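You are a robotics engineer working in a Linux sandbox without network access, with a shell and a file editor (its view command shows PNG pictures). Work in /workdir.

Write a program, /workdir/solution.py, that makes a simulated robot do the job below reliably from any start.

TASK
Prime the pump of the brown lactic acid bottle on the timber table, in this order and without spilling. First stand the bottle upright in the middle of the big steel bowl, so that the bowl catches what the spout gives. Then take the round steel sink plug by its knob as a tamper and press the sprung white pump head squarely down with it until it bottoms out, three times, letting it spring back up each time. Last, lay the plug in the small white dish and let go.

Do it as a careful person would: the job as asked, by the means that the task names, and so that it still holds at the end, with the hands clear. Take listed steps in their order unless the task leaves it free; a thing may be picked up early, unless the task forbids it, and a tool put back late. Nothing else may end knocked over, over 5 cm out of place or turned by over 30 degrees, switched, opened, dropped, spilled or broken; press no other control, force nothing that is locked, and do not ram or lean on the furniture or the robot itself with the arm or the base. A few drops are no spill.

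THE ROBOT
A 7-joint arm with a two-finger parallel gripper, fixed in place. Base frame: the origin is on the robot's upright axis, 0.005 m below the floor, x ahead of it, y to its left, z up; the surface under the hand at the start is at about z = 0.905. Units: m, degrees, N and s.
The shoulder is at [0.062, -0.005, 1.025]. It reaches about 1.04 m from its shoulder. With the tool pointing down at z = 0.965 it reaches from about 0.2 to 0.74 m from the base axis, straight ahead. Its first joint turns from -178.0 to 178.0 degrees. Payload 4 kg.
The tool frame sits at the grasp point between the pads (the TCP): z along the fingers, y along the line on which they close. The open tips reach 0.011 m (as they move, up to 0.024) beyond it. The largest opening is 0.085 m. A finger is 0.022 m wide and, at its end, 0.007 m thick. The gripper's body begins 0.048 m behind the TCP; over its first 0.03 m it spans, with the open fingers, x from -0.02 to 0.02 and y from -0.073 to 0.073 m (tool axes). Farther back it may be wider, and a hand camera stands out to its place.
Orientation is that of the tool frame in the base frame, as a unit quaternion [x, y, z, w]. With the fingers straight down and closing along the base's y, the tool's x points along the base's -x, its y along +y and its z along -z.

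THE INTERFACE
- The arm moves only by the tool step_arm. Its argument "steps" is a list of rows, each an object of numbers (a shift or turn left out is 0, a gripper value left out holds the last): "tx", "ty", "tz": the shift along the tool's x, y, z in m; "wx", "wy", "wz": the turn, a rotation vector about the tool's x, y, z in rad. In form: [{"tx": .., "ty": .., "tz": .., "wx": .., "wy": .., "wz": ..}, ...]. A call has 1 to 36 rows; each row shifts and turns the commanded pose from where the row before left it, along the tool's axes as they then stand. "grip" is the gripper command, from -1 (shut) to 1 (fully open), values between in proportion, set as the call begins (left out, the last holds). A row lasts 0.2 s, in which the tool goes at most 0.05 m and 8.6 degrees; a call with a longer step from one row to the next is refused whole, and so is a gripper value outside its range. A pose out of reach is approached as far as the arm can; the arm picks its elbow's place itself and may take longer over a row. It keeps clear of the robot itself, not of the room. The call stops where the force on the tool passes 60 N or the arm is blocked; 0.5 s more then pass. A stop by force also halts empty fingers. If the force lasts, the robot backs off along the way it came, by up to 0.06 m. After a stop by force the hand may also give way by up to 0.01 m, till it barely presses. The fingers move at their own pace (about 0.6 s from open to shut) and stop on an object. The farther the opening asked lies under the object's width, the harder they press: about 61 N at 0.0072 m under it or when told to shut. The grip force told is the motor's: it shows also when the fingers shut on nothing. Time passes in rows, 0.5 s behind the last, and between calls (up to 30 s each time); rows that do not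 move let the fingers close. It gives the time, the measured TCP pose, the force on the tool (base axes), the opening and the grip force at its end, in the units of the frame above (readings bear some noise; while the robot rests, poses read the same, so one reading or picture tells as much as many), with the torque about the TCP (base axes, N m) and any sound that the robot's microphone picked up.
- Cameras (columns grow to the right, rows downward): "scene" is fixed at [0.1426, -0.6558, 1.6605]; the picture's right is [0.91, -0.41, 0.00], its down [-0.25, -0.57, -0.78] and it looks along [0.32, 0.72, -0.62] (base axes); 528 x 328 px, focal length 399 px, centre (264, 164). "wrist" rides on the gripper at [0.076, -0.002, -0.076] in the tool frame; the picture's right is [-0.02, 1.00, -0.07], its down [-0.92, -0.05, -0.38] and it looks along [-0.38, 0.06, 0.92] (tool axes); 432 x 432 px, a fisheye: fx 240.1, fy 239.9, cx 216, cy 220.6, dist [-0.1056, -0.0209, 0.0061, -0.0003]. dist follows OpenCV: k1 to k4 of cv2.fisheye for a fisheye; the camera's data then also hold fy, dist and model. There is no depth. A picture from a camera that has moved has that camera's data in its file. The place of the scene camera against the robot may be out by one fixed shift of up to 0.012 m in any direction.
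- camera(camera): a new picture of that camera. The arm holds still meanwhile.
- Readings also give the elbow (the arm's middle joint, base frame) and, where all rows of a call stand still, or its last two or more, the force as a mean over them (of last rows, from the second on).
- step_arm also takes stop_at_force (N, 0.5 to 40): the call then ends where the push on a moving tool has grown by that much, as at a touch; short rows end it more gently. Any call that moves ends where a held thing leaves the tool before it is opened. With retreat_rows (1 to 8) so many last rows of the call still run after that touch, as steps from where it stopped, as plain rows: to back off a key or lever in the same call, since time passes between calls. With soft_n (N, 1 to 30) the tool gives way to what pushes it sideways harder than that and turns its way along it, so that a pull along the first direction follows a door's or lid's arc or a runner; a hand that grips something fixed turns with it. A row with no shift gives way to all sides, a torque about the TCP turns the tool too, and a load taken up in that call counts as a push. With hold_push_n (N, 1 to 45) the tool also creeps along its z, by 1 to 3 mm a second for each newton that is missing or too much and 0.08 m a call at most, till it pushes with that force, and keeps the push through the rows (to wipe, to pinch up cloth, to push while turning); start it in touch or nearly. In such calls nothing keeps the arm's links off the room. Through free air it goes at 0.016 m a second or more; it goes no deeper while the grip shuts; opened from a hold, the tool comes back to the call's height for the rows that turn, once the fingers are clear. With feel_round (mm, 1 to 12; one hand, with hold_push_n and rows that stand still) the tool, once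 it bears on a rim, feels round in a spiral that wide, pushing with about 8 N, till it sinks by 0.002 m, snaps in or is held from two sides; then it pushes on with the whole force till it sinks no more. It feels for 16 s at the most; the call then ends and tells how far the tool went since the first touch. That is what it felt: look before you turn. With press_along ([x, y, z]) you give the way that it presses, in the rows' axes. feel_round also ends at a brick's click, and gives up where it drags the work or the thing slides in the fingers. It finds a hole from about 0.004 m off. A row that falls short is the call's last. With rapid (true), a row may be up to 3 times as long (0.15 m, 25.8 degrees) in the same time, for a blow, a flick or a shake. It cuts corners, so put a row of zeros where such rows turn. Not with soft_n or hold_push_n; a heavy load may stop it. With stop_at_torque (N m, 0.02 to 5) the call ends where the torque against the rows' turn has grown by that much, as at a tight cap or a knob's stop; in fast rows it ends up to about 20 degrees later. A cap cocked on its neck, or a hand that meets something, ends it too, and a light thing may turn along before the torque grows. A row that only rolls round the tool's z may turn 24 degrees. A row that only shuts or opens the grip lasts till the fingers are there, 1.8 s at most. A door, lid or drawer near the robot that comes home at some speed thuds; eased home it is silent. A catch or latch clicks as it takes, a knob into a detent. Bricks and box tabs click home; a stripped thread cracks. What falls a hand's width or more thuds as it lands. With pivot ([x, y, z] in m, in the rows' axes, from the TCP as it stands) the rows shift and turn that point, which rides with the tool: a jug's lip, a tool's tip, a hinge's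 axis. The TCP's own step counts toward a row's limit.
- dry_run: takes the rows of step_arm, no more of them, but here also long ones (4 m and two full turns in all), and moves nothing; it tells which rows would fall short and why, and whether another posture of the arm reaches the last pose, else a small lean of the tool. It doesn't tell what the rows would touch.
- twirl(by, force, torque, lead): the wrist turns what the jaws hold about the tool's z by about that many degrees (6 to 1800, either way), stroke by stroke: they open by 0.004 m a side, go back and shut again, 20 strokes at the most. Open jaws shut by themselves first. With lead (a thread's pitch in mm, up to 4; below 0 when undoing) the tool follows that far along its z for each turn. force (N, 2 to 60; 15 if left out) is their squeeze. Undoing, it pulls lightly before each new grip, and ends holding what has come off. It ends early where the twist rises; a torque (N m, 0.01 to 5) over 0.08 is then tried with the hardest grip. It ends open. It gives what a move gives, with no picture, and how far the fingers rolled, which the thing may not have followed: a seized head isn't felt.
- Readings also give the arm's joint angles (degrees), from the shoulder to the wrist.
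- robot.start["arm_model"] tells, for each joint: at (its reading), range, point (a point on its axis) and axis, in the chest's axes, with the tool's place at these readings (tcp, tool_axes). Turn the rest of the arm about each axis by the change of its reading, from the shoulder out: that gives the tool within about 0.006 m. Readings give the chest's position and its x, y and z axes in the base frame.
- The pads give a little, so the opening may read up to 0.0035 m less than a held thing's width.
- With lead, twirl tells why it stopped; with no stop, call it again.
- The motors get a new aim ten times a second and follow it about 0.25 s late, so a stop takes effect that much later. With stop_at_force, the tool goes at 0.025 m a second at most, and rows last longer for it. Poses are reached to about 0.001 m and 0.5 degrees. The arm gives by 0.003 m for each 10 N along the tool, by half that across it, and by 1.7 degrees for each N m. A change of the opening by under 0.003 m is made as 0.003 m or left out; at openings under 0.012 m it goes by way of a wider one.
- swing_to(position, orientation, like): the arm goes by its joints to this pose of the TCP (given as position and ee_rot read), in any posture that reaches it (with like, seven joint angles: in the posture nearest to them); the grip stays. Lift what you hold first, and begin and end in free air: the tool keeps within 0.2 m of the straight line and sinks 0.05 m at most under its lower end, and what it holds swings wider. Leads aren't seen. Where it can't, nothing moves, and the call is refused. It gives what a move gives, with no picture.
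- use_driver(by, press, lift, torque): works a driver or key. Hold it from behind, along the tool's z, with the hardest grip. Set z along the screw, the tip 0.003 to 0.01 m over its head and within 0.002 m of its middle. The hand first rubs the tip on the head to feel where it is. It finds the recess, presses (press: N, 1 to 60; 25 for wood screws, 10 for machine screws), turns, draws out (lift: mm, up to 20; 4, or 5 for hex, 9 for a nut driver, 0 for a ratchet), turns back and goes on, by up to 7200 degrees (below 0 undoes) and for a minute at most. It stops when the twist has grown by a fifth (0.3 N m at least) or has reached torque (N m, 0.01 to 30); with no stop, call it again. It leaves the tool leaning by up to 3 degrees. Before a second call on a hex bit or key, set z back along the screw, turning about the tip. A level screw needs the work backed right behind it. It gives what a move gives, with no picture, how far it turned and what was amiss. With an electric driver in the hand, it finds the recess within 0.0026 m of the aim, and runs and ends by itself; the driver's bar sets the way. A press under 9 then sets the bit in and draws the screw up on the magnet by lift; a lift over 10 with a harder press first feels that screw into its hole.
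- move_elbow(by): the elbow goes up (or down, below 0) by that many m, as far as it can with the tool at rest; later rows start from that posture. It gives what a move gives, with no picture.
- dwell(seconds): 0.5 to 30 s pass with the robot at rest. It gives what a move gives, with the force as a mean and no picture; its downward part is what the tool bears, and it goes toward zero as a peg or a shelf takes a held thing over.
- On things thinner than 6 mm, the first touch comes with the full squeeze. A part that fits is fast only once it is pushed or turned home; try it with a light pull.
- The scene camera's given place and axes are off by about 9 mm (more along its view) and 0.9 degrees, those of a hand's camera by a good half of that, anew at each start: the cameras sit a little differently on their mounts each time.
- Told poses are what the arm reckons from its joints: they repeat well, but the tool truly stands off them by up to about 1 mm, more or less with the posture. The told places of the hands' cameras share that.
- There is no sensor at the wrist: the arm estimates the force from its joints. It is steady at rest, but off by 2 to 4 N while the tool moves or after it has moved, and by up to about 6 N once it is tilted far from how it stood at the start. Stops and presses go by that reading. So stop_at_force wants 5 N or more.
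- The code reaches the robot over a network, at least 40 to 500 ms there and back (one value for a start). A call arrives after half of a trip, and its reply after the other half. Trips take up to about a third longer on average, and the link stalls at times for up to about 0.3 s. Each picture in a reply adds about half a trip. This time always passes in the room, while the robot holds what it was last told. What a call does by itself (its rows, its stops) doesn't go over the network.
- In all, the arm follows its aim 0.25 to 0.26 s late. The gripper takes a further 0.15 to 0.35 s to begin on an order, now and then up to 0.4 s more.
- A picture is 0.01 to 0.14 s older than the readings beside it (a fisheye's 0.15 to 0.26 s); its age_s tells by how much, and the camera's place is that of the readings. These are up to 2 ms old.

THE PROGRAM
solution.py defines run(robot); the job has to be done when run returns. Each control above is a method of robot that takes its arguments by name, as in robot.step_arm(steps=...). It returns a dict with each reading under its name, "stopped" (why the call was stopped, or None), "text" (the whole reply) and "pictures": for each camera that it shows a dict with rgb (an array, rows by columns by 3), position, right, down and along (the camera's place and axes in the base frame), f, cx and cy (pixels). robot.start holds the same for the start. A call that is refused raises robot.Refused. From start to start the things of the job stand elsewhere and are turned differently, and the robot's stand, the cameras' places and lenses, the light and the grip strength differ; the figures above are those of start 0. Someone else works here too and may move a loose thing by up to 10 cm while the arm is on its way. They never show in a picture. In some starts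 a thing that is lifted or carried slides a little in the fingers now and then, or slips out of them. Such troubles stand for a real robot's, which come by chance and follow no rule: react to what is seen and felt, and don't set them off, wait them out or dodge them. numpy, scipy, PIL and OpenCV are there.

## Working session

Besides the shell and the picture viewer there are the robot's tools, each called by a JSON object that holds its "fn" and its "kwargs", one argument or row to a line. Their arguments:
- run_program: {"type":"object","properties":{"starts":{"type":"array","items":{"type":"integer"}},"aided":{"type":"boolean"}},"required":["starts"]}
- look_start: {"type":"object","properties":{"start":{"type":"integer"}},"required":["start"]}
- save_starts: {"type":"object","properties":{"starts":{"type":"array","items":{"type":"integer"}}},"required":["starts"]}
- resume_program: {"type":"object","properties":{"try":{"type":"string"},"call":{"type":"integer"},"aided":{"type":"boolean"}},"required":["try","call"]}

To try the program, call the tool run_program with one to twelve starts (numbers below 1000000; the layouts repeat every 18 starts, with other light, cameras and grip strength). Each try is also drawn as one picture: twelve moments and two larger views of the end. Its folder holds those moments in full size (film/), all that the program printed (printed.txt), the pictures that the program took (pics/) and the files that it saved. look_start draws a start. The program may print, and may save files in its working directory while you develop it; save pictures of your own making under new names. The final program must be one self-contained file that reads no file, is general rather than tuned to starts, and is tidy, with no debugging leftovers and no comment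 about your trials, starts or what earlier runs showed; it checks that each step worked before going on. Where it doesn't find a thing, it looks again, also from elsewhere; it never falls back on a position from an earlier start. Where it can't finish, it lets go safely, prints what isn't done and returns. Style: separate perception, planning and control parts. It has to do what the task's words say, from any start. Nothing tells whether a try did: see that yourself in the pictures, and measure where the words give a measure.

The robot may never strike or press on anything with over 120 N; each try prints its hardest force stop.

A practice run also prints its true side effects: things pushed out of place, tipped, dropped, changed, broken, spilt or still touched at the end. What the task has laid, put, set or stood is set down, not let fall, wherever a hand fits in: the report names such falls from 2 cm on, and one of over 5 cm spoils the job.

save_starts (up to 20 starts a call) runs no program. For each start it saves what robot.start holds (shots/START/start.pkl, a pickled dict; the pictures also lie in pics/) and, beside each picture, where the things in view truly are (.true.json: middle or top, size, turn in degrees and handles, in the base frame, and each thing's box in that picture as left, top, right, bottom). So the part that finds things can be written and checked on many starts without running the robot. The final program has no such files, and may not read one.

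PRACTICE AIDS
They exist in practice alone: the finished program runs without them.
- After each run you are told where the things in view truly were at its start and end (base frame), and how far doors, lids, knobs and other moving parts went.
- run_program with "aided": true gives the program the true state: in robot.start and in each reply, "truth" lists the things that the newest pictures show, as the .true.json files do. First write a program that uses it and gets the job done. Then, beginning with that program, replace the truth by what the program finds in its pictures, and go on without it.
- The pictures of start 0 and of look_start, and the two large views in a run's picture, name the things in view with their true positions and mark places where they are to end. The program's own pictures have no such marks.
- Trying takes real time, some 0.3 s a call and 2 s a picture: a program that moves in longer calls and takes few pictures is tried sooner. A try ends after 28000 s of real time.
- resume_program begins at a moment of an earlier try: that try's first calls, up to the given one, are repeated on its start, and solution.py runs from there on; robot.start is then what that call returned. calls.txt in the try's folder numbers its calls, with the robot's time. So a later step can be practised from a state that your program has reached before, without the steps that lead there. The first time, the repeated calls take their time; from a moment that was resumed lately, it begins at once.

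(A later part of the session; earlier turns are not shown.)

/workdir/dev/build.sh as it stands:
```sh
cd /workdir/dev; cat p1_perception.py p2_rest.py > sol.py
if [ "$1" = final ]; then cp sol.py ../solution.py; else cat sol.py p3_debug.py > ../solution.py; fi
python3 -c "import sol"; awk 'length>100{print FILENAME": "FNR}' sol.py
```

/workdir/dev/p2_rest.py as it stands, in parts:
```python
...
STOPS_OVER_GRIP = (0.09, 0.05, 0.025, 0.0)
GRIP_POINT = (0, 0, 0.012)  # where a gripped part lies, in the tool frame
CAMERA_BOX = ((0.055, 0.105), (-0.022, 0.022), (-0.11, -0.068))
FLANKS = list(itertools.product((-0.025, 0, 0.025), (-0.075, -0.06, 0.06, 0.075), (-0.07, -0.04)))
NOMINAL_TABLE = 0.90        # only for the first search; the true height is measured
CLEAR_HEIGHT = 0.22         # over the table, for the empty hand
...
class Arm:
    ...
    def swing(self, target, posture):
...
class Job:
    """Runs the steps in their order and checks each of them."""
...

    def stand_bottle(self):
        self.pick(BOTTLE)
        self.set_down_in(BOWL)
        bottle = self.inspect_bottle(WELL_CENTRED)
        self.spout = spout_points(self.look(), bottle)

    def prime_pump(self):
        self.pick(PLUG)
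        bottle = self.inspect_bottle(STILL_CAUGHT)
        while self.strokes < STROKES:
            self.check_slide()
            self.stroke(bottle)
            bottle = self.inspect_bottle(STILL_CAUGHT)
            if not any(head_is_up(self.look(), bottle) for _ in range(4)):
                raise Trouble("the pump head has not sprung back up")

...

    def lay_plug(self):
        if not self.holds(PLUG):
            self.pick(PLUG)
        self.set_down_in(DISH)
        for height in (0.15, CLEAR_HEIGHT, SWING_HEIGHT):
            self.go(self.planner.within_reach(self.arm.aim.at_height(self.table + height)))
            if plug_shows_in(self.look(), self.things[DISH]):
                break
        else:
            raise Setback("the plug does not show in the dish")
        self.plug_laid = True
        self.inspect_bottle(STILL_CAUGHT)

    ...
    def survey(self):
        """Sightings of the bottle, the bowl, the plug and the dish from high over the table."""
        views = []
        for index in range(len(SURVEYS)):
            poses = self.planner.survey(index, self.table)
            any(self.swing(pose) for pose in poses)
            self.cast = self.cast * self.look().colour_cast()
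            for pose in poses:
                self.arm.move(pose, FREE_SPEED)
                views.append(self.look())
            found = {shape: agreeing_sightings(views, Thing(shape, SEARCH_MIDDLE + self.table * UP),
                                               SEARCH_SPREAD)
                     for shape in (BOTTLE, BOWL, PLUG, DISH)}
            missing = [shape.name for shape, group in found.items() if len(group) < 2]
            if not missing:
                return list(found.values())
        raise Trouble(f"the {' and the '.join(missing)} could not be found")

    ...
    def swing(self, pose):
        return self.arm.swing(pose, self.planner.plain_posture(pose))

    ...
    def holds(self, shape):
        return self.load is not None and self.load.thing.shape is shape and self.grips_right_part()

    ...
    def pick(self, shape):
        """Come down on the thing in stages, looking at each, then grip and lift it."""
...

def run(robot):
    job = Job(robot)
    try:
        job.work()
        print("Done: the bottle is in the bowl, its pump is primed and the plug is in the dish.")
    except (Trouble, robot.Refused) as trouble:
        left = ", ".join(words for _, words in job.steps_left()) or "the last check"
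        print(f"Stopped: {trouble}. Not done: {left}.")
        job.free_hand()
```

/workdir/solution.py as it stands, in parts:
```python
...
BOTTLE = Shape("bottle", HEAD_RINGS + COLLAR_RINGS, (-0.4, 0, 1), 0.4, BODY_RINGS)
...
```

```bash
cd /workdir && head -c 900 runs/031_start83/calls.txt; echo; python3 - <<'EOF'
p='/workdir/dev/p2_rest.py'
s=open(p).read()
def rep(a,b):
    global s
    assert s.count(a)==1,(a,s.count(a))
    s=s.replace(a,b)
rep("""            any(self.swing(pose) for pose in poses)
""","""            for pose in poses:
                if self.swing(pose):
                    break
""")
rep("""GRIP_POINT = (0, 0, 0.012)  # where a gripped part lies, in the tool frame
CAMERA_BOX = ((0.055, 0.105), (-0.022, 0.022), (-0.11, -0.068))
FLANKS = list(itertools.product((-0.025, 0, 0.025), (-0.075, -0.06, 0.06, 0.075), (-0.07, -0.04)))
NOMINAL_TABLE""","""
# In the tool frame: where a gripped part lies, the camera's spans and the hand's widest parts.
GRIP_POINT = (0, 0, 0.012)
CAMERA_BOX = ((0.055, 0.105), (-0.022, 0.022), (-0.11, -0.068))
FLANKS = list(itertools.product((-0.025, 0, 0.025), (-0.075, -0.06, 0.06, 0.075), (-0.07, -0.04)))

NOMINAL_TABLE""")
rep("""    def stand_bottle(self):
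        self.pick(BOTTLE)""","""    def stand_bottle(self):
        \"\"\"Stand the bottle in the middle of the bowl.\"\"\"
        self.pick(BOTTLE)""")
rep("""    def prime_pump(self):
""","""    def prime_pump(self):
        \"\"\"Press the pump with the plug, and see after each stroke that its head is back up.\"\"\"
""")
rep("""    def lay_plug(self):
""","""    def lay_plug(self):
        \"\"\"Lay the plug in the dish, then see that it lies there and the bottle still stands.\"\"\"
""")
rep("""def run(robot):
    job = Job(robot)""","""def run(robot):
    \"\"\"Do the job; where that fails, tell what is left and put down what the hand holds.\"\"\"
    job = Job(robot)""")
open(p,'w').write(s)
EOF
sh dev/build.sh final; python3 -m pyflakes solution.py 2>&1 | head; wc -l solution.py; tail -14 solution.py
```

```text
1 7.8 s swing_to
2 8.9 s step_arm
3 9.0 s camera
4 10.9 s step_arm
5 11.0 s camera
6 13.4 s step_arm
7 13.5 s camera
8 16.0 s step_arm
9 16.1 s camera
10 18.5 s step_arm
11 18.6 s camera
12 23.9 s step_arm
13 24.0 s camera
14 26.8 s step_arm
15 26.9 s camera
16 30.4 s step_arm
17 30.4 s camera
18 33.9 s step_arm
19 34.0 s camera
20 37.8 s step_arm
21 37.9 s camera
22 41.8 s step_arm
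23 41.9 s camera
24 42.4 s dry_run
25 44.8 s step_arm
26 44.9 s camera
27 48.9 s swing_to
28 50.1 s step_arm
29 51.9 s step_arm
30 52.0 s dry_run
31 54.2 s step_arm
32 56.0 s step_arm
33 56.0 s camera
34 58.9 s step_arm
35 59.0 s camera
36 61.2 s step_arm
37 61.3 s camera
38 63.6 s step_arm
39 63.7 s camera
40 65.7 s step_arm
41 67.7 s step_arm
42 67.8 s camera
43 70.0 s step_arm
44 72.2 s step_arm
45 72.2 s dry_run
46 74.4 s step_arm
47 74.5 s camera
48 76.0 s step_arm
49 76.1 s dry_run
50 78.3 s step_arm
51
python3.13: No module named pyflakes
1164 solution.py
            if self.arm.pose.position[2] > lowest:
                self.arm.move(home.at_height(lowest), TOUCH_SPEED, stop_at_force=TOUCH_FORCE)


def run(robot):
    """Do the job; where that fails, tell what is left and put down what the hand holds."""
    job = Job(robot)
    try:
        job.work()
        print("Done: the bottle is in the bowl, its pump is primed and the plug is in the dish.")
    except (Trouble, robot.Refused) as trouble:
        left = ", ".join(words for _, words in job.steps_left()) or "the last check"
        print(f"Stopped: {trouble}. Not done: {left}.")
        job.free_hand()
```

{"fn": "run_program", "kwargs": {
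  "starts": [84,85,86,87,88,89,90,91,92,93,94,95]
}}

```text
start 84: the program ran to its end; ended at 222 s after 141 calls; force stops 0; side effects: none; picture: runs/034_start84/film.png
truly, at the start (base frame, m): lactic acid bottle middle [0.484, -0.212, 0.964], turned -95.0 degrees; kitchen bowl top [0.641, 0.016, 0.909], turned -18.0 degrees; plug middle [0.353, 0.254, 0.918], turned 155.0 degrees; acid pump middle [0.469, -0.21, 1.05], slid to -0.0 (shut 0.0, open 0.013); weighing dish middle [0.425, 0.538, 0.917], turned -94.0 degrees; acid pump collar middle [0.484, -0.212, 0.971], turned -95.0 degrees; mixing bowl middle [0.641, 0.016, 0.95], turned -18.0 degrees
truly, at the end (base frame, m): lactic acid bottle middle [0.641, 0.016, 0.968], turned -85.0 degrees; plug middle [0.426, 0.539, 0.937], turned 120.0 degrees; acid pump middle [0.626, 0.014, 1.054], slid to -0.0 (shut 0.0, open 0.013); weighing dish middle [0.426, 0.539, 0.917], turned -93.0 degrees; acid pump collar middle [0.641, 0.016, 0.975], turned -85.0 degrees; mixing bowl middle [0.641, 0.016, 0.95], turned -18.0 degrees; calibration key middle [0.622, 0.3, 0.93], slid to -0.0 (shut 0.0, open 0.002); pH meter middle [0.606, 0.309, 0.917], turned 149.0 degrees; beer goblet middle [0.573, -0.37, 0.979], turned 141.0 degrees
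truly, parts that move: acid pump slides from 0 (shut) to 13 (open) mm: -0 at the start, -0 to 13 on the way, -0 at the end; calibration key slides from 0 (shut) to 2 (open) mm: -0 at the start, -0 to -0 on the way, -0 at the end; pH meter switch slides from 0 (shut) to 8 (open) mm: 0 at the start, 0 to 0 on the way, 0 at the end; kitchen scale tare button slides from 0 (shut) to 2 (open) mm: -0 at the start, -0 to -0 on the way, -0 at the end
Done: the bottle is in the bowl, its pump is primed and the plug is in the dish.

start 85: the program ran to its end; ended at 205 s after 137 calls; force stops 0; side effects: none; picture: runs/034_start85/film.png
truly, at the start (base frame, m): lactic acid bottle middle [0.408, -0.24, 0.958], turned -93.0 degrees; kitchen bowl top [0.414, -0.035, 0.903], turned 13.0 degrees; plug middle [0.336, 0.173, 0.912], turned 130.0 degrees; acid pump middle [0.393, -0.239, 1.044], slid to -0.0 (shut 0.0, open 0.013); weighing dish middle [0.425, 0.347, 0.911], turned 163.0 degrees; acid pump collar middle [0.408, -0.24, 0.965], turned -93.0 degrees; mixing bowl middle [0.414, -0.035, 0.944], turned 13.0 degrees; beer goblet middle [0.582, -0.435, 0.973], turned -176.0 degrees
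truly, at the end (base frame, m): lactic acid bottle middle [0.415, -0.035, 0.962], turned -103.0 degrees; plug middle [0.425, 0.347, 0.932], turned 86.0 degrees; acid pump middle [0.401, -0.031, 1.048], slid to -0.0 (shut 0.0, open 0.013); weighing dish middle [0.425, 0.347, 0.911], turned 163.0 degrees; acid pump collar middle [0.415, -0.035, 0.969], turned -103.0 degrees; mixing bowl middle [0.414, -0.035, 0.944], turned 13.0 degrees
truly, parts that move: acid pump slides from 0 (shut) to 13 (open) mm: -0 at the start, -0 to 13 on the way, -0 at the end; calibration key slides from 0 (shut) to 2 (open) mm: -0 at the start, -0 to -0 on the way, -0 at the end; pH meter switch slides from 0 (shut) to 8 (open) mm: 0 at the start, 0 to 0 on the way, 0 at the end; kitchen scale tare button slides from 0 (shut) to 2 (open) mm: -0 at the start, -0 to -0 on the way, -0 at the end
Done: the bottle is in the bowl, its pump is primed and the plug is in the dish.

start 86: the program ran to its end; ended at 182 s after 116 calls; force stops 0; side effects: wash sink drain1 plug was dropped, not set down; picture: runs/034_start86/film.png
truly, at the start (base frame, m): lactic acid bottle middle [0.433, -0.252, 0.954], turned -86.0 degrees; kitchen bowl top [0.679, -0.047, 0.898], turned 8.0 degrees; plug middle [0.403, 0.265, 0.908], turned -122.0 degrees; acid pump middle [0.418, -0.253, 1.04], slid to -0.0 (shut 0.0, open 0.013); weighing dish middle [0.294, 0.279, 0.906], turned -160.0 degrees; acid pump collar middle [0.433, -0.252, 0.96], turned -86.0 degrees; beer goblet middle [0.585, -0.43, 0.969], turned 150.0 degrees; coaster middle [0.585, -0.43, 0.895], turned -120.0 degrees
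truly, at the end (base frame, m): lactic acid bottle middle [0.678, -0.048, 0.958], turned -70.0 degrees; kitchen bowl top [0.678, -0.047, 0.898], turned 9.0 degrees; plug middle [0.364, 0.365, 0.927], turned 106.0 degrees; acid pump middle [0.665, -0.054, 1.044], slid to -0.0 (shut 0.0, open 0.013); weighing dish middle [0.294, 0.279, 0.906], turned -160.0 degrees; beer goblet middle [0.585, -0.43, 0.969], turned 150.0 degrees; coaster middle [0.585, -0.43, 0.895], turned -120.0 degrees; acid pump collar middle [0.678, -0.048, 0.965], turned -64.0 degrees; beer goblet middle [0.724, -0.401, 0.969], turned -175.0 degrees; mixing bowl middle [0.678, -0.047, 0.94], turned 9.0 degrees; coaster middle [0.724, -0.401, 0.895], turned 178.0 degrees
truly, parts that move: acid pump slides from 0 (shut) to 13 (open) mm: -0 at the start, -0 to -0 on the way, -0 at the end; calibration key slides from 0 (shut) to 2 (open) mm: -0 at the start, -0 to -0 on the way, -0 at the end; pH meter switch slides from 0 (shut) to 8 (open) mm: 0 at the start, 0 to 0 on the way, 0 at the end
Trying again: the plug has slipped from the grip.
Stopped: the plug could not be found again. Not done: 3 of the 3 pump strokes, laying the plug in the dish.

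start 87: the program ran to its end; ended at 284 s after 158 calls; force stops 0; side effects: none; picture: runs/034_start87/film.png
truly, at the start (base frame, m): lactic acid bottle middle [0.496, -0.178, 0.952], turned -86.0 degrees; kitchen bowl top [0.597, 0.033, 0.896], turned 103.0 degrees; plug middle [0.631, 0.229, 0.906], turned 170.0 degrees; acid pump middle [0.481, -0.179, 1.037], slid to -0.0 (shut 0.0, open 0.013); weighing dish middle [0.38, 0.421, 0.904], turned 128.0 degrees; mixing bowl middle [0.597, 0.033, 0.938], turned 103.0 degrees; acid pump collar middle [0.496, -0.178, 0.958], turned -86.0 degrees
truly, at the end (base frame, m): lactic acid bottle middle [0.593, 0.032, 0.956], turned -86.0 degrees; plug middle [0.381, 0.422, 0.926], turned -37.0 degrees; acid pump middle [0.578, 0.031, 1.041], slid to -0.0 (shut 0.0, open 0.013); weighing dish middle [0.381, 0.422, 0.904], turned 128.0 degrees; acid pump collar middle [0.593, 0.032, 0.962], turned -86.0 degrees; mixing bowl middle [0.597, 0.033, 0.938], turned 103.0 degrees; calibration key middle [0.626, 0.341, 0.918], slid to -0.0 (shut 0.0, open 0.002); pH meter switch middle [0.655, 0.342, 0.919], slid to 0.0 (shut 0.0, open 0.008); pH meter middle [0.609, 0.343, 0.904], turned 173.0 degrees
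truly, parts that move: acid pump slides from 0 (shut) to 13 (open) mm: -0 at the start, -0 to 13 on the way, -0 at the end; calibration key slides from 0 (shut) to 2 (open) mm: -0 at the start, -0 to -0 on the way, -0 at the end; pH meter switch slides from 0 (shut) to 8 (open) mm: 0 at the start, 0 to 0 on the way, 0 at the end
Trying again: the plug does not show where it was.
Done: the bottle is in the bowl, its pump is primed and the plug is in the dish.

start 88: the program ran to its end; ended at 219 s after 140 calls; force stops 0; side effects: none; picture: runs/034_start88/film.png
truly, at the start (base frame, m): lactic acid bottle middle [0.472, -0.293, 0.96], turned -102.0 degrees; kitchen bowl top [0.666, -0.129, 0.905], turned -179.0 degrees; plug middle [0.399, 0.174, 0.914], turned -128.0 degrees; acid pump middle [0.458, -0.29, 1.046], slid to -0.0 (shut 0.0, open 0.013); weighing dish middle [0.544, 0.195, 0.913], turned -30.0 degrees; acid pump collar middle [0.472, -0.293, 0.967], turned -102.0 degrees; mixing bowl middle [0.666, -0.129, 0.946], turned -179.0 degrees
truly, at the end (base frame, m): lactic acid bottle middle [0.667, -0.13, 0.964], turned -92.0 degrees; plug middle [0.544, 0.195, 0.933], turned -145.0 degrees; acid pump middle [0.652, -0.13, 1.05], slid to -0.0 (shut 0.0, open 0.013); weighing dish middle [0.544, 0.195, 0.913], turned -30.0 degrees; acid pump collar middle [0.667, -0.13, 0.971], turned -92.0 degrees; mixing bowl middle [0.666, -0.129, 0.946], turned -179.0 degrees; calibration key middle [0.731, 0.144, 0.926], slid to -0.0 (shut 0.0, open 0.002); beer goblet middle [0.715, -0.439, 0.975], turned 178.0 degrees; pH meter middle [0.716, 0.135, 0.913], turned -150.0 degrees; pH meter switch middle [0.754, 0.162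, 0.927], slid to 0.0 (shut 0.0, open 0.008); beer goblet middle [0.599, -0.479, 0.975], turned -178.0 degrees; coaster middle [0.715, -0.439, 0.902], turned 171.0 degrees
truly, parts that move: acid pump slides from 0 (shut) to 13 (open) mm: -0 at the start, -0 to 13 on the way, -0 at the end; calibration key slides from 0 (shut) to 2 (open) mm: -0 at the start, -0 to -0 on the way, -0 at the end; pH meter switch slides from 0 (shut) to 8 (open) mm: 0 at the start, 0 to 0 on the way, 0 at the end
Done: the bottle is in the bowl, its pump is primed and the plug is in the dish.

start 89: the program ran to its end; ended at 241 s after 141 calls; force stops 0; side effects: none; picture: runs/034_start89/film.png
truly, at the start (base frame, m): lactic acid bottle middle [0.482, -0.147, 0.955], turned -91.0 degrees; kitchen bowl top [0.402, 0.024, 0.9], turned 104.0 degrees; plug middle [0.565, 0.244, 0.909], turned 176.0 degrees; acid pump middle [0.467, -0.147, 1.041], slid to -0.0 (shut 0.0, open 0.013); weighing dish middle [0.404, 0.408, 0.908], turned 94.0 degrees; mixing bowl middle [0.402, 0.024, 0.941], turned 104.0 degrees; acid pump collar middle [0.482, -0.147, 0.962], turned -91.0 degrees
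truly, at the end (base frame, m): lactic acid bottle middle [0.404, 0.023, 0.959], turned -79.0 degrees; plug middle [0.405, 0.408, 0.929], turned -150.0 degrees; acid pump middle [0.39, 0.02, 1.045], slid to -0.0 (shut 0.0, open 0.013); weighing dish middle [0.405, 0.408, 0.908], turned 94.0 degrees; acid pump collar middle [0.404, 0.023, 0.966], turned -79.0 degrees; mixing bowl middle [0.402, 0.024, 0.941], turned 105.0 degrees
truly, parts that move: acid pump slides from 0 (shut) to 13 (open) mm: -0 at the start, -0 to 13 on the way, -0 at the end; calibration key slides from 0 (shut) to 2 (open) mm: -0 at the start, -0 to -0 on the way, -0 at the end; pH meter switch slides from 0 (shut) to 8 (open) mm: 0 at the start, 0 to 0 on the way, 0 at the end; kitchen scale tare button slides from 0 (shut) to 2 (open) mm: -0 at the start, -0 to -0 on the way, -0 at the end
Done: the bottle is in the bowl, its pump is primed and the plug is in the dish.

start 90: the program ran to its end; ended at 234 s after 138 calls; force stops 0; side effects: none; picture: runs/034_start90/film.png
truly, at the start (base frame, m): lactic acid bottle middle [0.442, -0.272, 0.964], turned -95.0 degrees; kitchen bowl top [0.613, -0.048, 0.909], turned -148.0 degrees; plug middle [0.323, 0.153, 0.918], turned 89.0 degrees; acid pump middle [0.427, -0.271, 1.05], slid to -0.0 (shut 0.0, open 0.013); weighing dish middle [0.61, 0.467, 0.917], turned -13.0 degrees; acid pump collar middle [0.442, -0.272, 0.971], turned -95.0 degrees; mixing bowl middle [0.613, -0.048, 0.95], turned -148.0 degrees
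truly, at the end (base frame, m): lactic acid bottle middle [0.614, -0.048, 0.968], turned -95.0 degrees; plug middle [0.61, 0.467, 0.936], turned 109.0 degrees; acid pump middle [0.599, -0.046, 1.054], slid to -0.0 (shut 0.0, open 0.013); weighing dish middle [0.61, 0.467, 0.917], turned -11.0 degrees; acid pump collar middle [0.614, -0.048, 0.975], turned -95.0 degrees; mixing bowl middle [0.613, -0.048, 0.95], turned -148.0 degrees; calibration key middle [0.706, 0.198, 0.93], slid to -0.0 (shut 0.0, open 0.002); pH meter middle [0.688, 0.198, 0.917], turned -180.0 degrees; beer goblet middle [0.68, -0.38, 0.98], turned -150.0 degrees; rinse beaker middle [0.649, 0.302, 0.953], turned -119.0 degrees
truly, parts that move: acid pump slides from 0 (shut) to 13 (open) mm: -0 at the start, -0 to 13 on the way, -0 at the end; calibration key slides from 0 (shut) to 2 (open) mm: -0 at the start, -0 to -0 on the way, -0 at the end; pH meter switch slides from 0 (shut) to 8 (open) mm: 0 at the start, 0 to 0 on the way, 0 at the end; kitchen scale tare button slides from 0 (shut) to 2 (open) mm: -0 at the start, -0 to -0 on the way, -0 at the end
Done: the bottle is in the bowl, its pump is primed and the plug is in the dish.

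start 91: the program ran to its end; ended at 227 s after 140 calls; force stops 0; side effects: none; picture: runs/034_start91/film.png
truly, at the start (base frame, m): lactic acid bottle middle [0.543, -0.171, 0.955], turned -89.0 degrees; kitchen bowl top [0.734, 0.012, 0.9], turned -180.0 degrees; plug middle [0.401, 0.202, 0.909], turned -66.0 degrees; acid pump middle [0.528, -0.172, 1.041], slid to -0.0 (shut 0.0, open 0.013); weighing dish middle [0.434, 0.481, 0.908], turned 71.0 degrees; acid pump collar middle [0.543, -0.171, 0.962], turned -89.0 degrees
truly, at the end (base frame, m): lactic acid bottle middle [0.736, 0.013, 0.959], turned -79.0 degrees; plug middle [0.434, 0.482, 0.928], turned -51.0 degrees; acid pump middle [0.721, 0.01, 1.045], slid to -0.0 (shut 0.0, open 0.013); weighing dish middle [0.434, 0.482, 0.908], turned 71.0 degrees; acid pump collar middle [0.736, 0.013, 0.966], turned -79.0 degrees; mixing bowl middle [0.734, 0.012, 0.941], turned -180.0 degrees; beer goblet middle [0.823, -0.237, 0.97], turned -170.0 degrees; coaster middle [0.823, -0.237, 0.897], turned -177.0 degrees; calibration key middle [0.686, 0.335, 0.921], slid to -0.0 (shut 0.0, open 0.002); pH meter middle [0.671, 0.326, 0.908], turned -148.0 degrees; pH meter switch middle [0.707, 0.354, 0.922], slid to 0.0 (shut 0.0, open 0.008)
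truly, parts that move: acid pump slides from 0 (shut) to 13 (open) mm: -0 at the start, -0 to 13 on the way, -0 at the end; calibration key slides from 0 (shut) to 2 (open) mm: -0 at the start, -0 to -0 on the way, -0 at the end; pH meter switch slides from 0 (shut) to 8 (open) mm: 0 at the start, 0 to 0 on the way, 0 at the end; kitchen scale tare button slides from 0 (shut) to 2 (open) mm: -0 at the start, -0 to -0 on the way, -0 at the end
Done: the bottle is in the bowl, its pump is primed and the plug is in the dish.

start 92: the program ran to its end; ended at 263 s after 159 calls; force stops 0; side effects: none; picture: runs/034_start92/film.png
truly, at the start (base frame, m): lactic acid bottle middle [0.542, -0.161, 0.965], turned -83.0 degrees; kitchen bowl top [0.676, 0.044, 0.909], turned 106.0 degrees; plug middle [0.359, 0.185, 0.919], turned 118.0 degrees; acid pump middle [0.527, -0.163, 1.05], slid to -0.0 (shut 0.0, open 0.013); weighing dish middle [0.404, 0.31, 0.917], turned 145.0 degrees; rinse beaker middle [0.557, 0.427, 0.953], turned -159.0 degrees
truly, at the end (base frame, m): lactic acid bottle middle [0.677, 0.045, 0.969], turned -66.0 degrees; plug middle [0.404, 0.311, 0.938], turned 109.0 degrees; acid pump middle [0.664, 0.039, 1.054], slid to -0.0 (shut 0.0, open 0.013); weighing dish middle [0.405, 0.311, 0.917], turned 145.0 degrees; acid pump collar middle [0.677, 0.045, 0.975], turned -66.0 degrees; mixing bowl middle [0.676, 0.044, 0.951], turned 106.0 degrees; beer goblet middle [0.88, -0.176, 0.98], turned -163.0 degrees; calibration key middle [0.733, 0.356, 0.931], slid to -0.0 (shut 0.0, open 0.002); coaster middle [0.88, -0.176, 0.906], turned -170.0 degrees; pH meter middle [0.722, 0.342, 0.917], turned -128.0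 degrees
truly, parts that move: acid pump slides from 0 (shut) to 13 (open) mm: -0 at the start, -0 to 13 on the way, -0 at the end; calibration key slides from 0 (shut) to 2 (open) mm: -0 at the start, -0 to -0 on the way, -0 at the end; pH meter switch slides from 0 (shut) to 8 (open) mm: 0 at the start, 0 to 0 on the way, 0 at the end
Trying again: the bottle has slipped from the grip.
Done: the bottle is in the bowl, its pump is primed and the plug is in the dish.

start 93: the program ran to its end; ended at 278 s after 161 calls; force stops 0; side effects: none; picture: runs/034_start93/film.png
truly, at the start (base frame, m): lactic acid bottle middle [0.521, -0.202, 0.95], turned -91.0 degrees; kitchen bowl top [0.398, 0.098, 0.894], turned -93.0 degrees; plug middle [0.437, 0.278, 0.904], turned 16.0 degrees; acid pump middle [0.506, -0.202, 1.035], slid to -0.0 (shut 0.0, open 0.013); weighing dish middle [0.428, 0.382, 0.902], turned 14.0 degrees; acid pump collar middle [0.521, -0.202, 0.956], turned -91.0 degrees; mixing bowl middle [0.398, 0.098, 0.936], turned -93.0 degrees
truly, at the end (base frame, m): lactic acid bottle middle [0.403, 0.101, 0.954], turned -71.0 degrees; plug middle [0.429, 0.383, 0.922], turned -46.0 degrees; acid pump middle [0.389, 0.096, 1.039], slid to -0.0 (shut 0.0, open 0.013); weighing dish middle [0.429, 0.383, 0.902], turned 14.0 degrees; acid pump collar middle [0.403, 0.101, 0.96], turned -71.0 degrees; mixing bowl middle [0.401, 0.1, 0.936], turned -93.0 degrees
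truly, parts that move: acid pump slides from 0 (shut) to 13 (open) mm: -0 at the start, -0 to 13 on the way, -0 at the end; calibration key slides from 0 (shut) to 2 (open) mm: -0 at the start, -0 to -0 on the way, -0 at the end; pH meter switch slides from 0 (shut) to 8 (open) mm: 0 at the start, 0 to 0 on the way, 0 at the end
Trying again: the plug does not show where it was.
Done: the bottle is in the bowl, its pump is primed and the plug is in the dish.

start 94: the program ran to its end; ended at 269 s after 142 calls; force stops 0; side effects: none; picture: runs/034_start94/film.png
truly, at the start (base frame, m): lactic acid bottle middle [0.494, -0.192, 0.959], turned -86.0 degrees; kitchen bowl top [0.679, -0.058, 0.903], turned -102.0 degrees; plug middle [0.542, 0.206, 0.913], turned 154.0 degrees; acid pump middle [0.479, -0.193, 1.045], slid to -0.0 (shut 0.0, open 0.013); weighing dish middle [0.41, 0.409, 0.911], turned 93.0 degrees
truly, at the end (base frame, m): lactic acid bottle middle [0.68, -0.058, 0.963], turned -86.0 degrees; plug middle [0.41, 0.41, 0.932], turned -143.0 degrees; acid pump middle [0.665, -0.059, 1.049], slid to -0.0 (shut 0.0, open 0.013); weighing dish middle [0.41, 0.41, 0.911], turned 94.0 degrees; acid pump collar middle [0.68, -0.058, 0.969], turned -86.0 degrees; mixing bowl middle [0.679, -0.058, 0.945], turned -102.0 degrees; beer goblet middle [0.78, -0.366, 0.974], turned -178.0 degrees; calibration key middle [0.656, 0.289, 0.925], slid to -0.0 (shut 0.0, open 0.002); pH meter middle [0.638, 0.294, 0.911], turned 164.0 degrees; coaster middle [0.78, -0.366, 0.9], turned 175.0 degrees
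truly, parts that move: acid pump slides from 0 (shut) to 13 (open) mm: -0 at the start, -0 to 13 on the way, -0 at the end; calibration key slides from 0 (shut) to 2 (open) mm: -0 at the start, -0 to -0 on the way, -0 at the end; pH meter switch slides from 0 (shut) to 8 (open) mm: 0 at the start, 0 to 0 on the way, 0 at the end; kitchen scale tare button slides from 0 (shut) to 2 (open) mm: -0 at the start, -0 to -0 on the way, -0 at the end
Done: the bottle is in the bowl, its pump is primed and the plug is in the dish.

start 95: the program ran to its end; ended at 281 s after 139 calls; force stops 0; side effects: none; picture: runs/034_start95/film.png
truly, at the start (base frame, m): lactic acid bottle middle [0.472, -0.096, 0.966], turned -87.0 degrees; kitchen bowl top [0.437, 0.062, 0.911], turned -73.0 degrees; plug middle [0.5, 0.283, 0.92], turned -65.0 degrees; acid pump middle [0.457, -0.096, 1.052], slid to -0.0 (shut 0.0, open 0.013); weighing dish middle [0.406, 0.602, 0.919], turned -176.0 degrees; mixing bowl middle [0.437, 0.062, 0.952], turned -73.0 degrees
truly, at the end (base frame, m): lactic acid bottle middle [0.441, 0.062, 0.97], turned -86.0 degrees; plug middle [0.408, 0.603, 0.939], turned -88.0 degrees; acid pump middle [0.426, 0.061, 1.056], slid to -0.0 (shut 0.0, open 0.013); weighing dish middle [0.408, 0.603, 0.919], turned -178.0 degrees; acid pump collar middle [0.441, 0.062, 0.977], turned -86.0 degrees; mixing bowl middle [0.437, 0.062, 0.952], turned -73.0 degrees
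truly, parts that move: acid pump slides from 0 (shut) to 13 (open) mm: -0 at the start, -0 to 13 on the way, -0 at the end; calibration key slides from 0 (shut) to 2 (open) mm: -0 at the start, -0 to -0 on the way, -0 at the end; pH meter switch slides from 0 (shut) to 8 (open) mm: 0 at the start, 0 to 0 on the way, 0 at the end; kitchen scale tare button slides from 0 (shut) to 2 (open) mm: -0 at the start, -0 to -0 on the way, -0 at the end
Done: the bottle is in the bowl, its pump is primed and the plug is in the dish.
```

View /workdir/runs/034_start86/film.png

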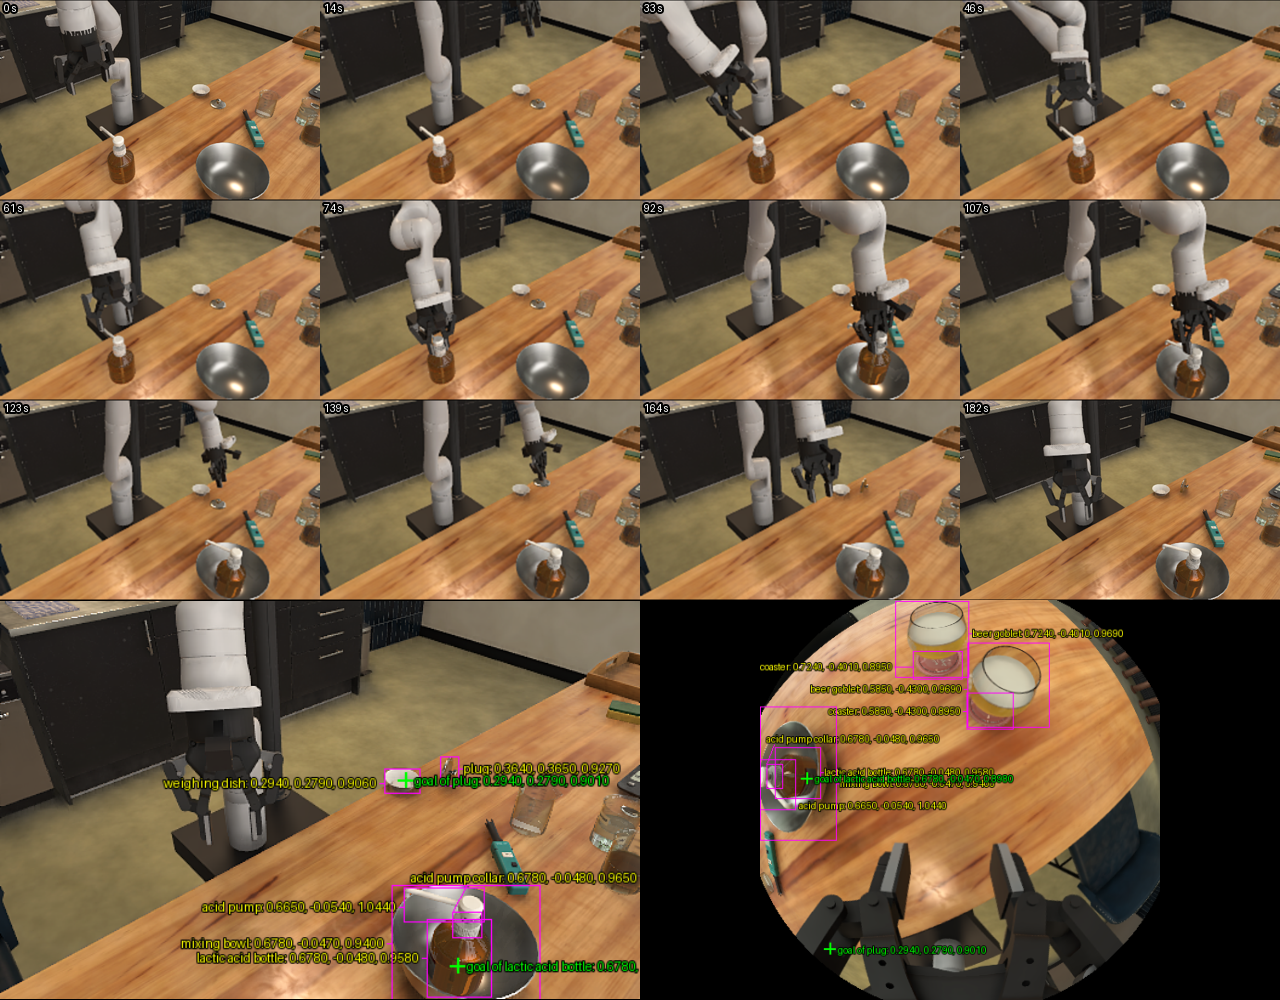

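```bash
cd /workdir && cp solution.py dev/solution_E.py; cp dev/p2_rest.py dev/p2_E.py; sed -n '62,116p' runs/034_start86/calls.txt | tr '\n' ';'; echo; ls runs/034_start86/pics | grep png | tail -22 | tr '\n' ' '; cat dev/sheet.py
```

```text
62 111.3 s camera;63 111.6 s camera;64 112.0 s dry_run;65 115.5 s step_arm;66 115.7 s camera;67 117.8 s step_arm;68 118.0 s dry_run;69 120.3 s step_arm;70 122.6 s step_arm;71 122.8 s camera;72 125.9 s step_arm;73 126.1 s camera;74 128.5 s step_arm;75 128.8 s camera;76 131.0 s step_arm;77 131.2 s camera;78 133.5 s step_arm;79 135.6 s step_arm;80 135.9 s camera;81 138.6 s step_arm;82 141.1 s step_arm;83 141.4 s dry_run;84 145.6 s step_arm;85 147.7 s step_arm;86 150.0 s step_arm;87 150.2 s dry_run;88 152.4 s step_arm;89 152.6 s camera;90 153.0 s dry_run;91 154.9 s step_arm;92 155.1 s camera;93 155.5 s dry_run;94 157.6 s step_arm;95 157.8 s camera;96 158.2 s dry_run;97 160.5 s step_arm;98 160.7 s camera;99 161.1 s dry_run;100 163.4 s step_arm;101 163.6 s camera;102 164.0 s dry_run;103 168.1 s step_arm;104 168.3 s camera;105 168.7 s dry_run;106 171.5 s step_arm;107 171.7 s camera;108 172.2 s dry_run;109 174.9 s step_arm;110 175.1 s camera;111 175.6 s dry_run;112 178.3 s step_arm;113 178.6 s camera;114 179.0 s dry_run;115 181.7 s step_arm;116 182.0 s camera;
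058_wrist.png 062_wrist.png 065_wrist.png 067_wrist.png 078_wrist.png 079_wrist.png 083_wrist.png 089_wrist.png 091_wrist.png 093_wrist.png 096_wrist.png 099_wrist.png 110_wrist.png 113_wrist.png 117_wrist.png 120_wrist.png 123_wrist.png 127_wrist.png 130_wrist.png 134_wrist.png 137_wrist.png 140_wrist.png import pickle,numpy as np,cv2,sys,glob
L=pickle.load(open(glob.glob(f'runs/{sys.argv[1]}*/log.pkl')[0],'rb'))
idx=[int(x) for x in sys.argv[2].split(',')] if len(sys.argv)>2 else range(len(L))
I=[]
for i in idx:
    a=list(L[i]['pictures'].values())[0]['rgb'][...,::-1].copy(); a=cv2.resize(a,(432,432)); cv2.putText(a,f"{i} {L[i].get('tag','')}",(3,15),0,.5,(0,255,0),1); I.append(a)
while len(I)%4: I.append(I[0]*0)
cv2.imwrite('dev/z.png',np.vstack([np.hstack(I[r:r+4]) for r in range(0,len(I),4)]))
print(len(L))
```

```bash
cd /workdir && python3 - <<'EOF'
import cv2,numpy as np
d='runs/034_start86/pics/'
I=[cv2.imread(d+f'{n:03d}_wrist.png') for n in (99,110,113,120,127,130)]
cv2.imwrite('dev/z86.png',np.vstack([np.hstack(I[:3]),np.hstack(I[3:])]))
EOF
cat runs/034_start86/pics/110_wrist.json | tr -d ' \n' | cut -c1-300
```

```text
{"position":[0.5936,-0.0421,1.272],"right":[-0.0541,-0.9964,0.0654],"down":[-0.9956,0.0588,0.0733],"along":[-0.0769,-0.0612,-0.9951],"f":237.9,"cx":218.9,"cy":212.2,"fy":237.7,"dist":[-0.0794,-0.0103,0.0006,-0.0007],"model":"fisheye","age_s":0.158}
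```

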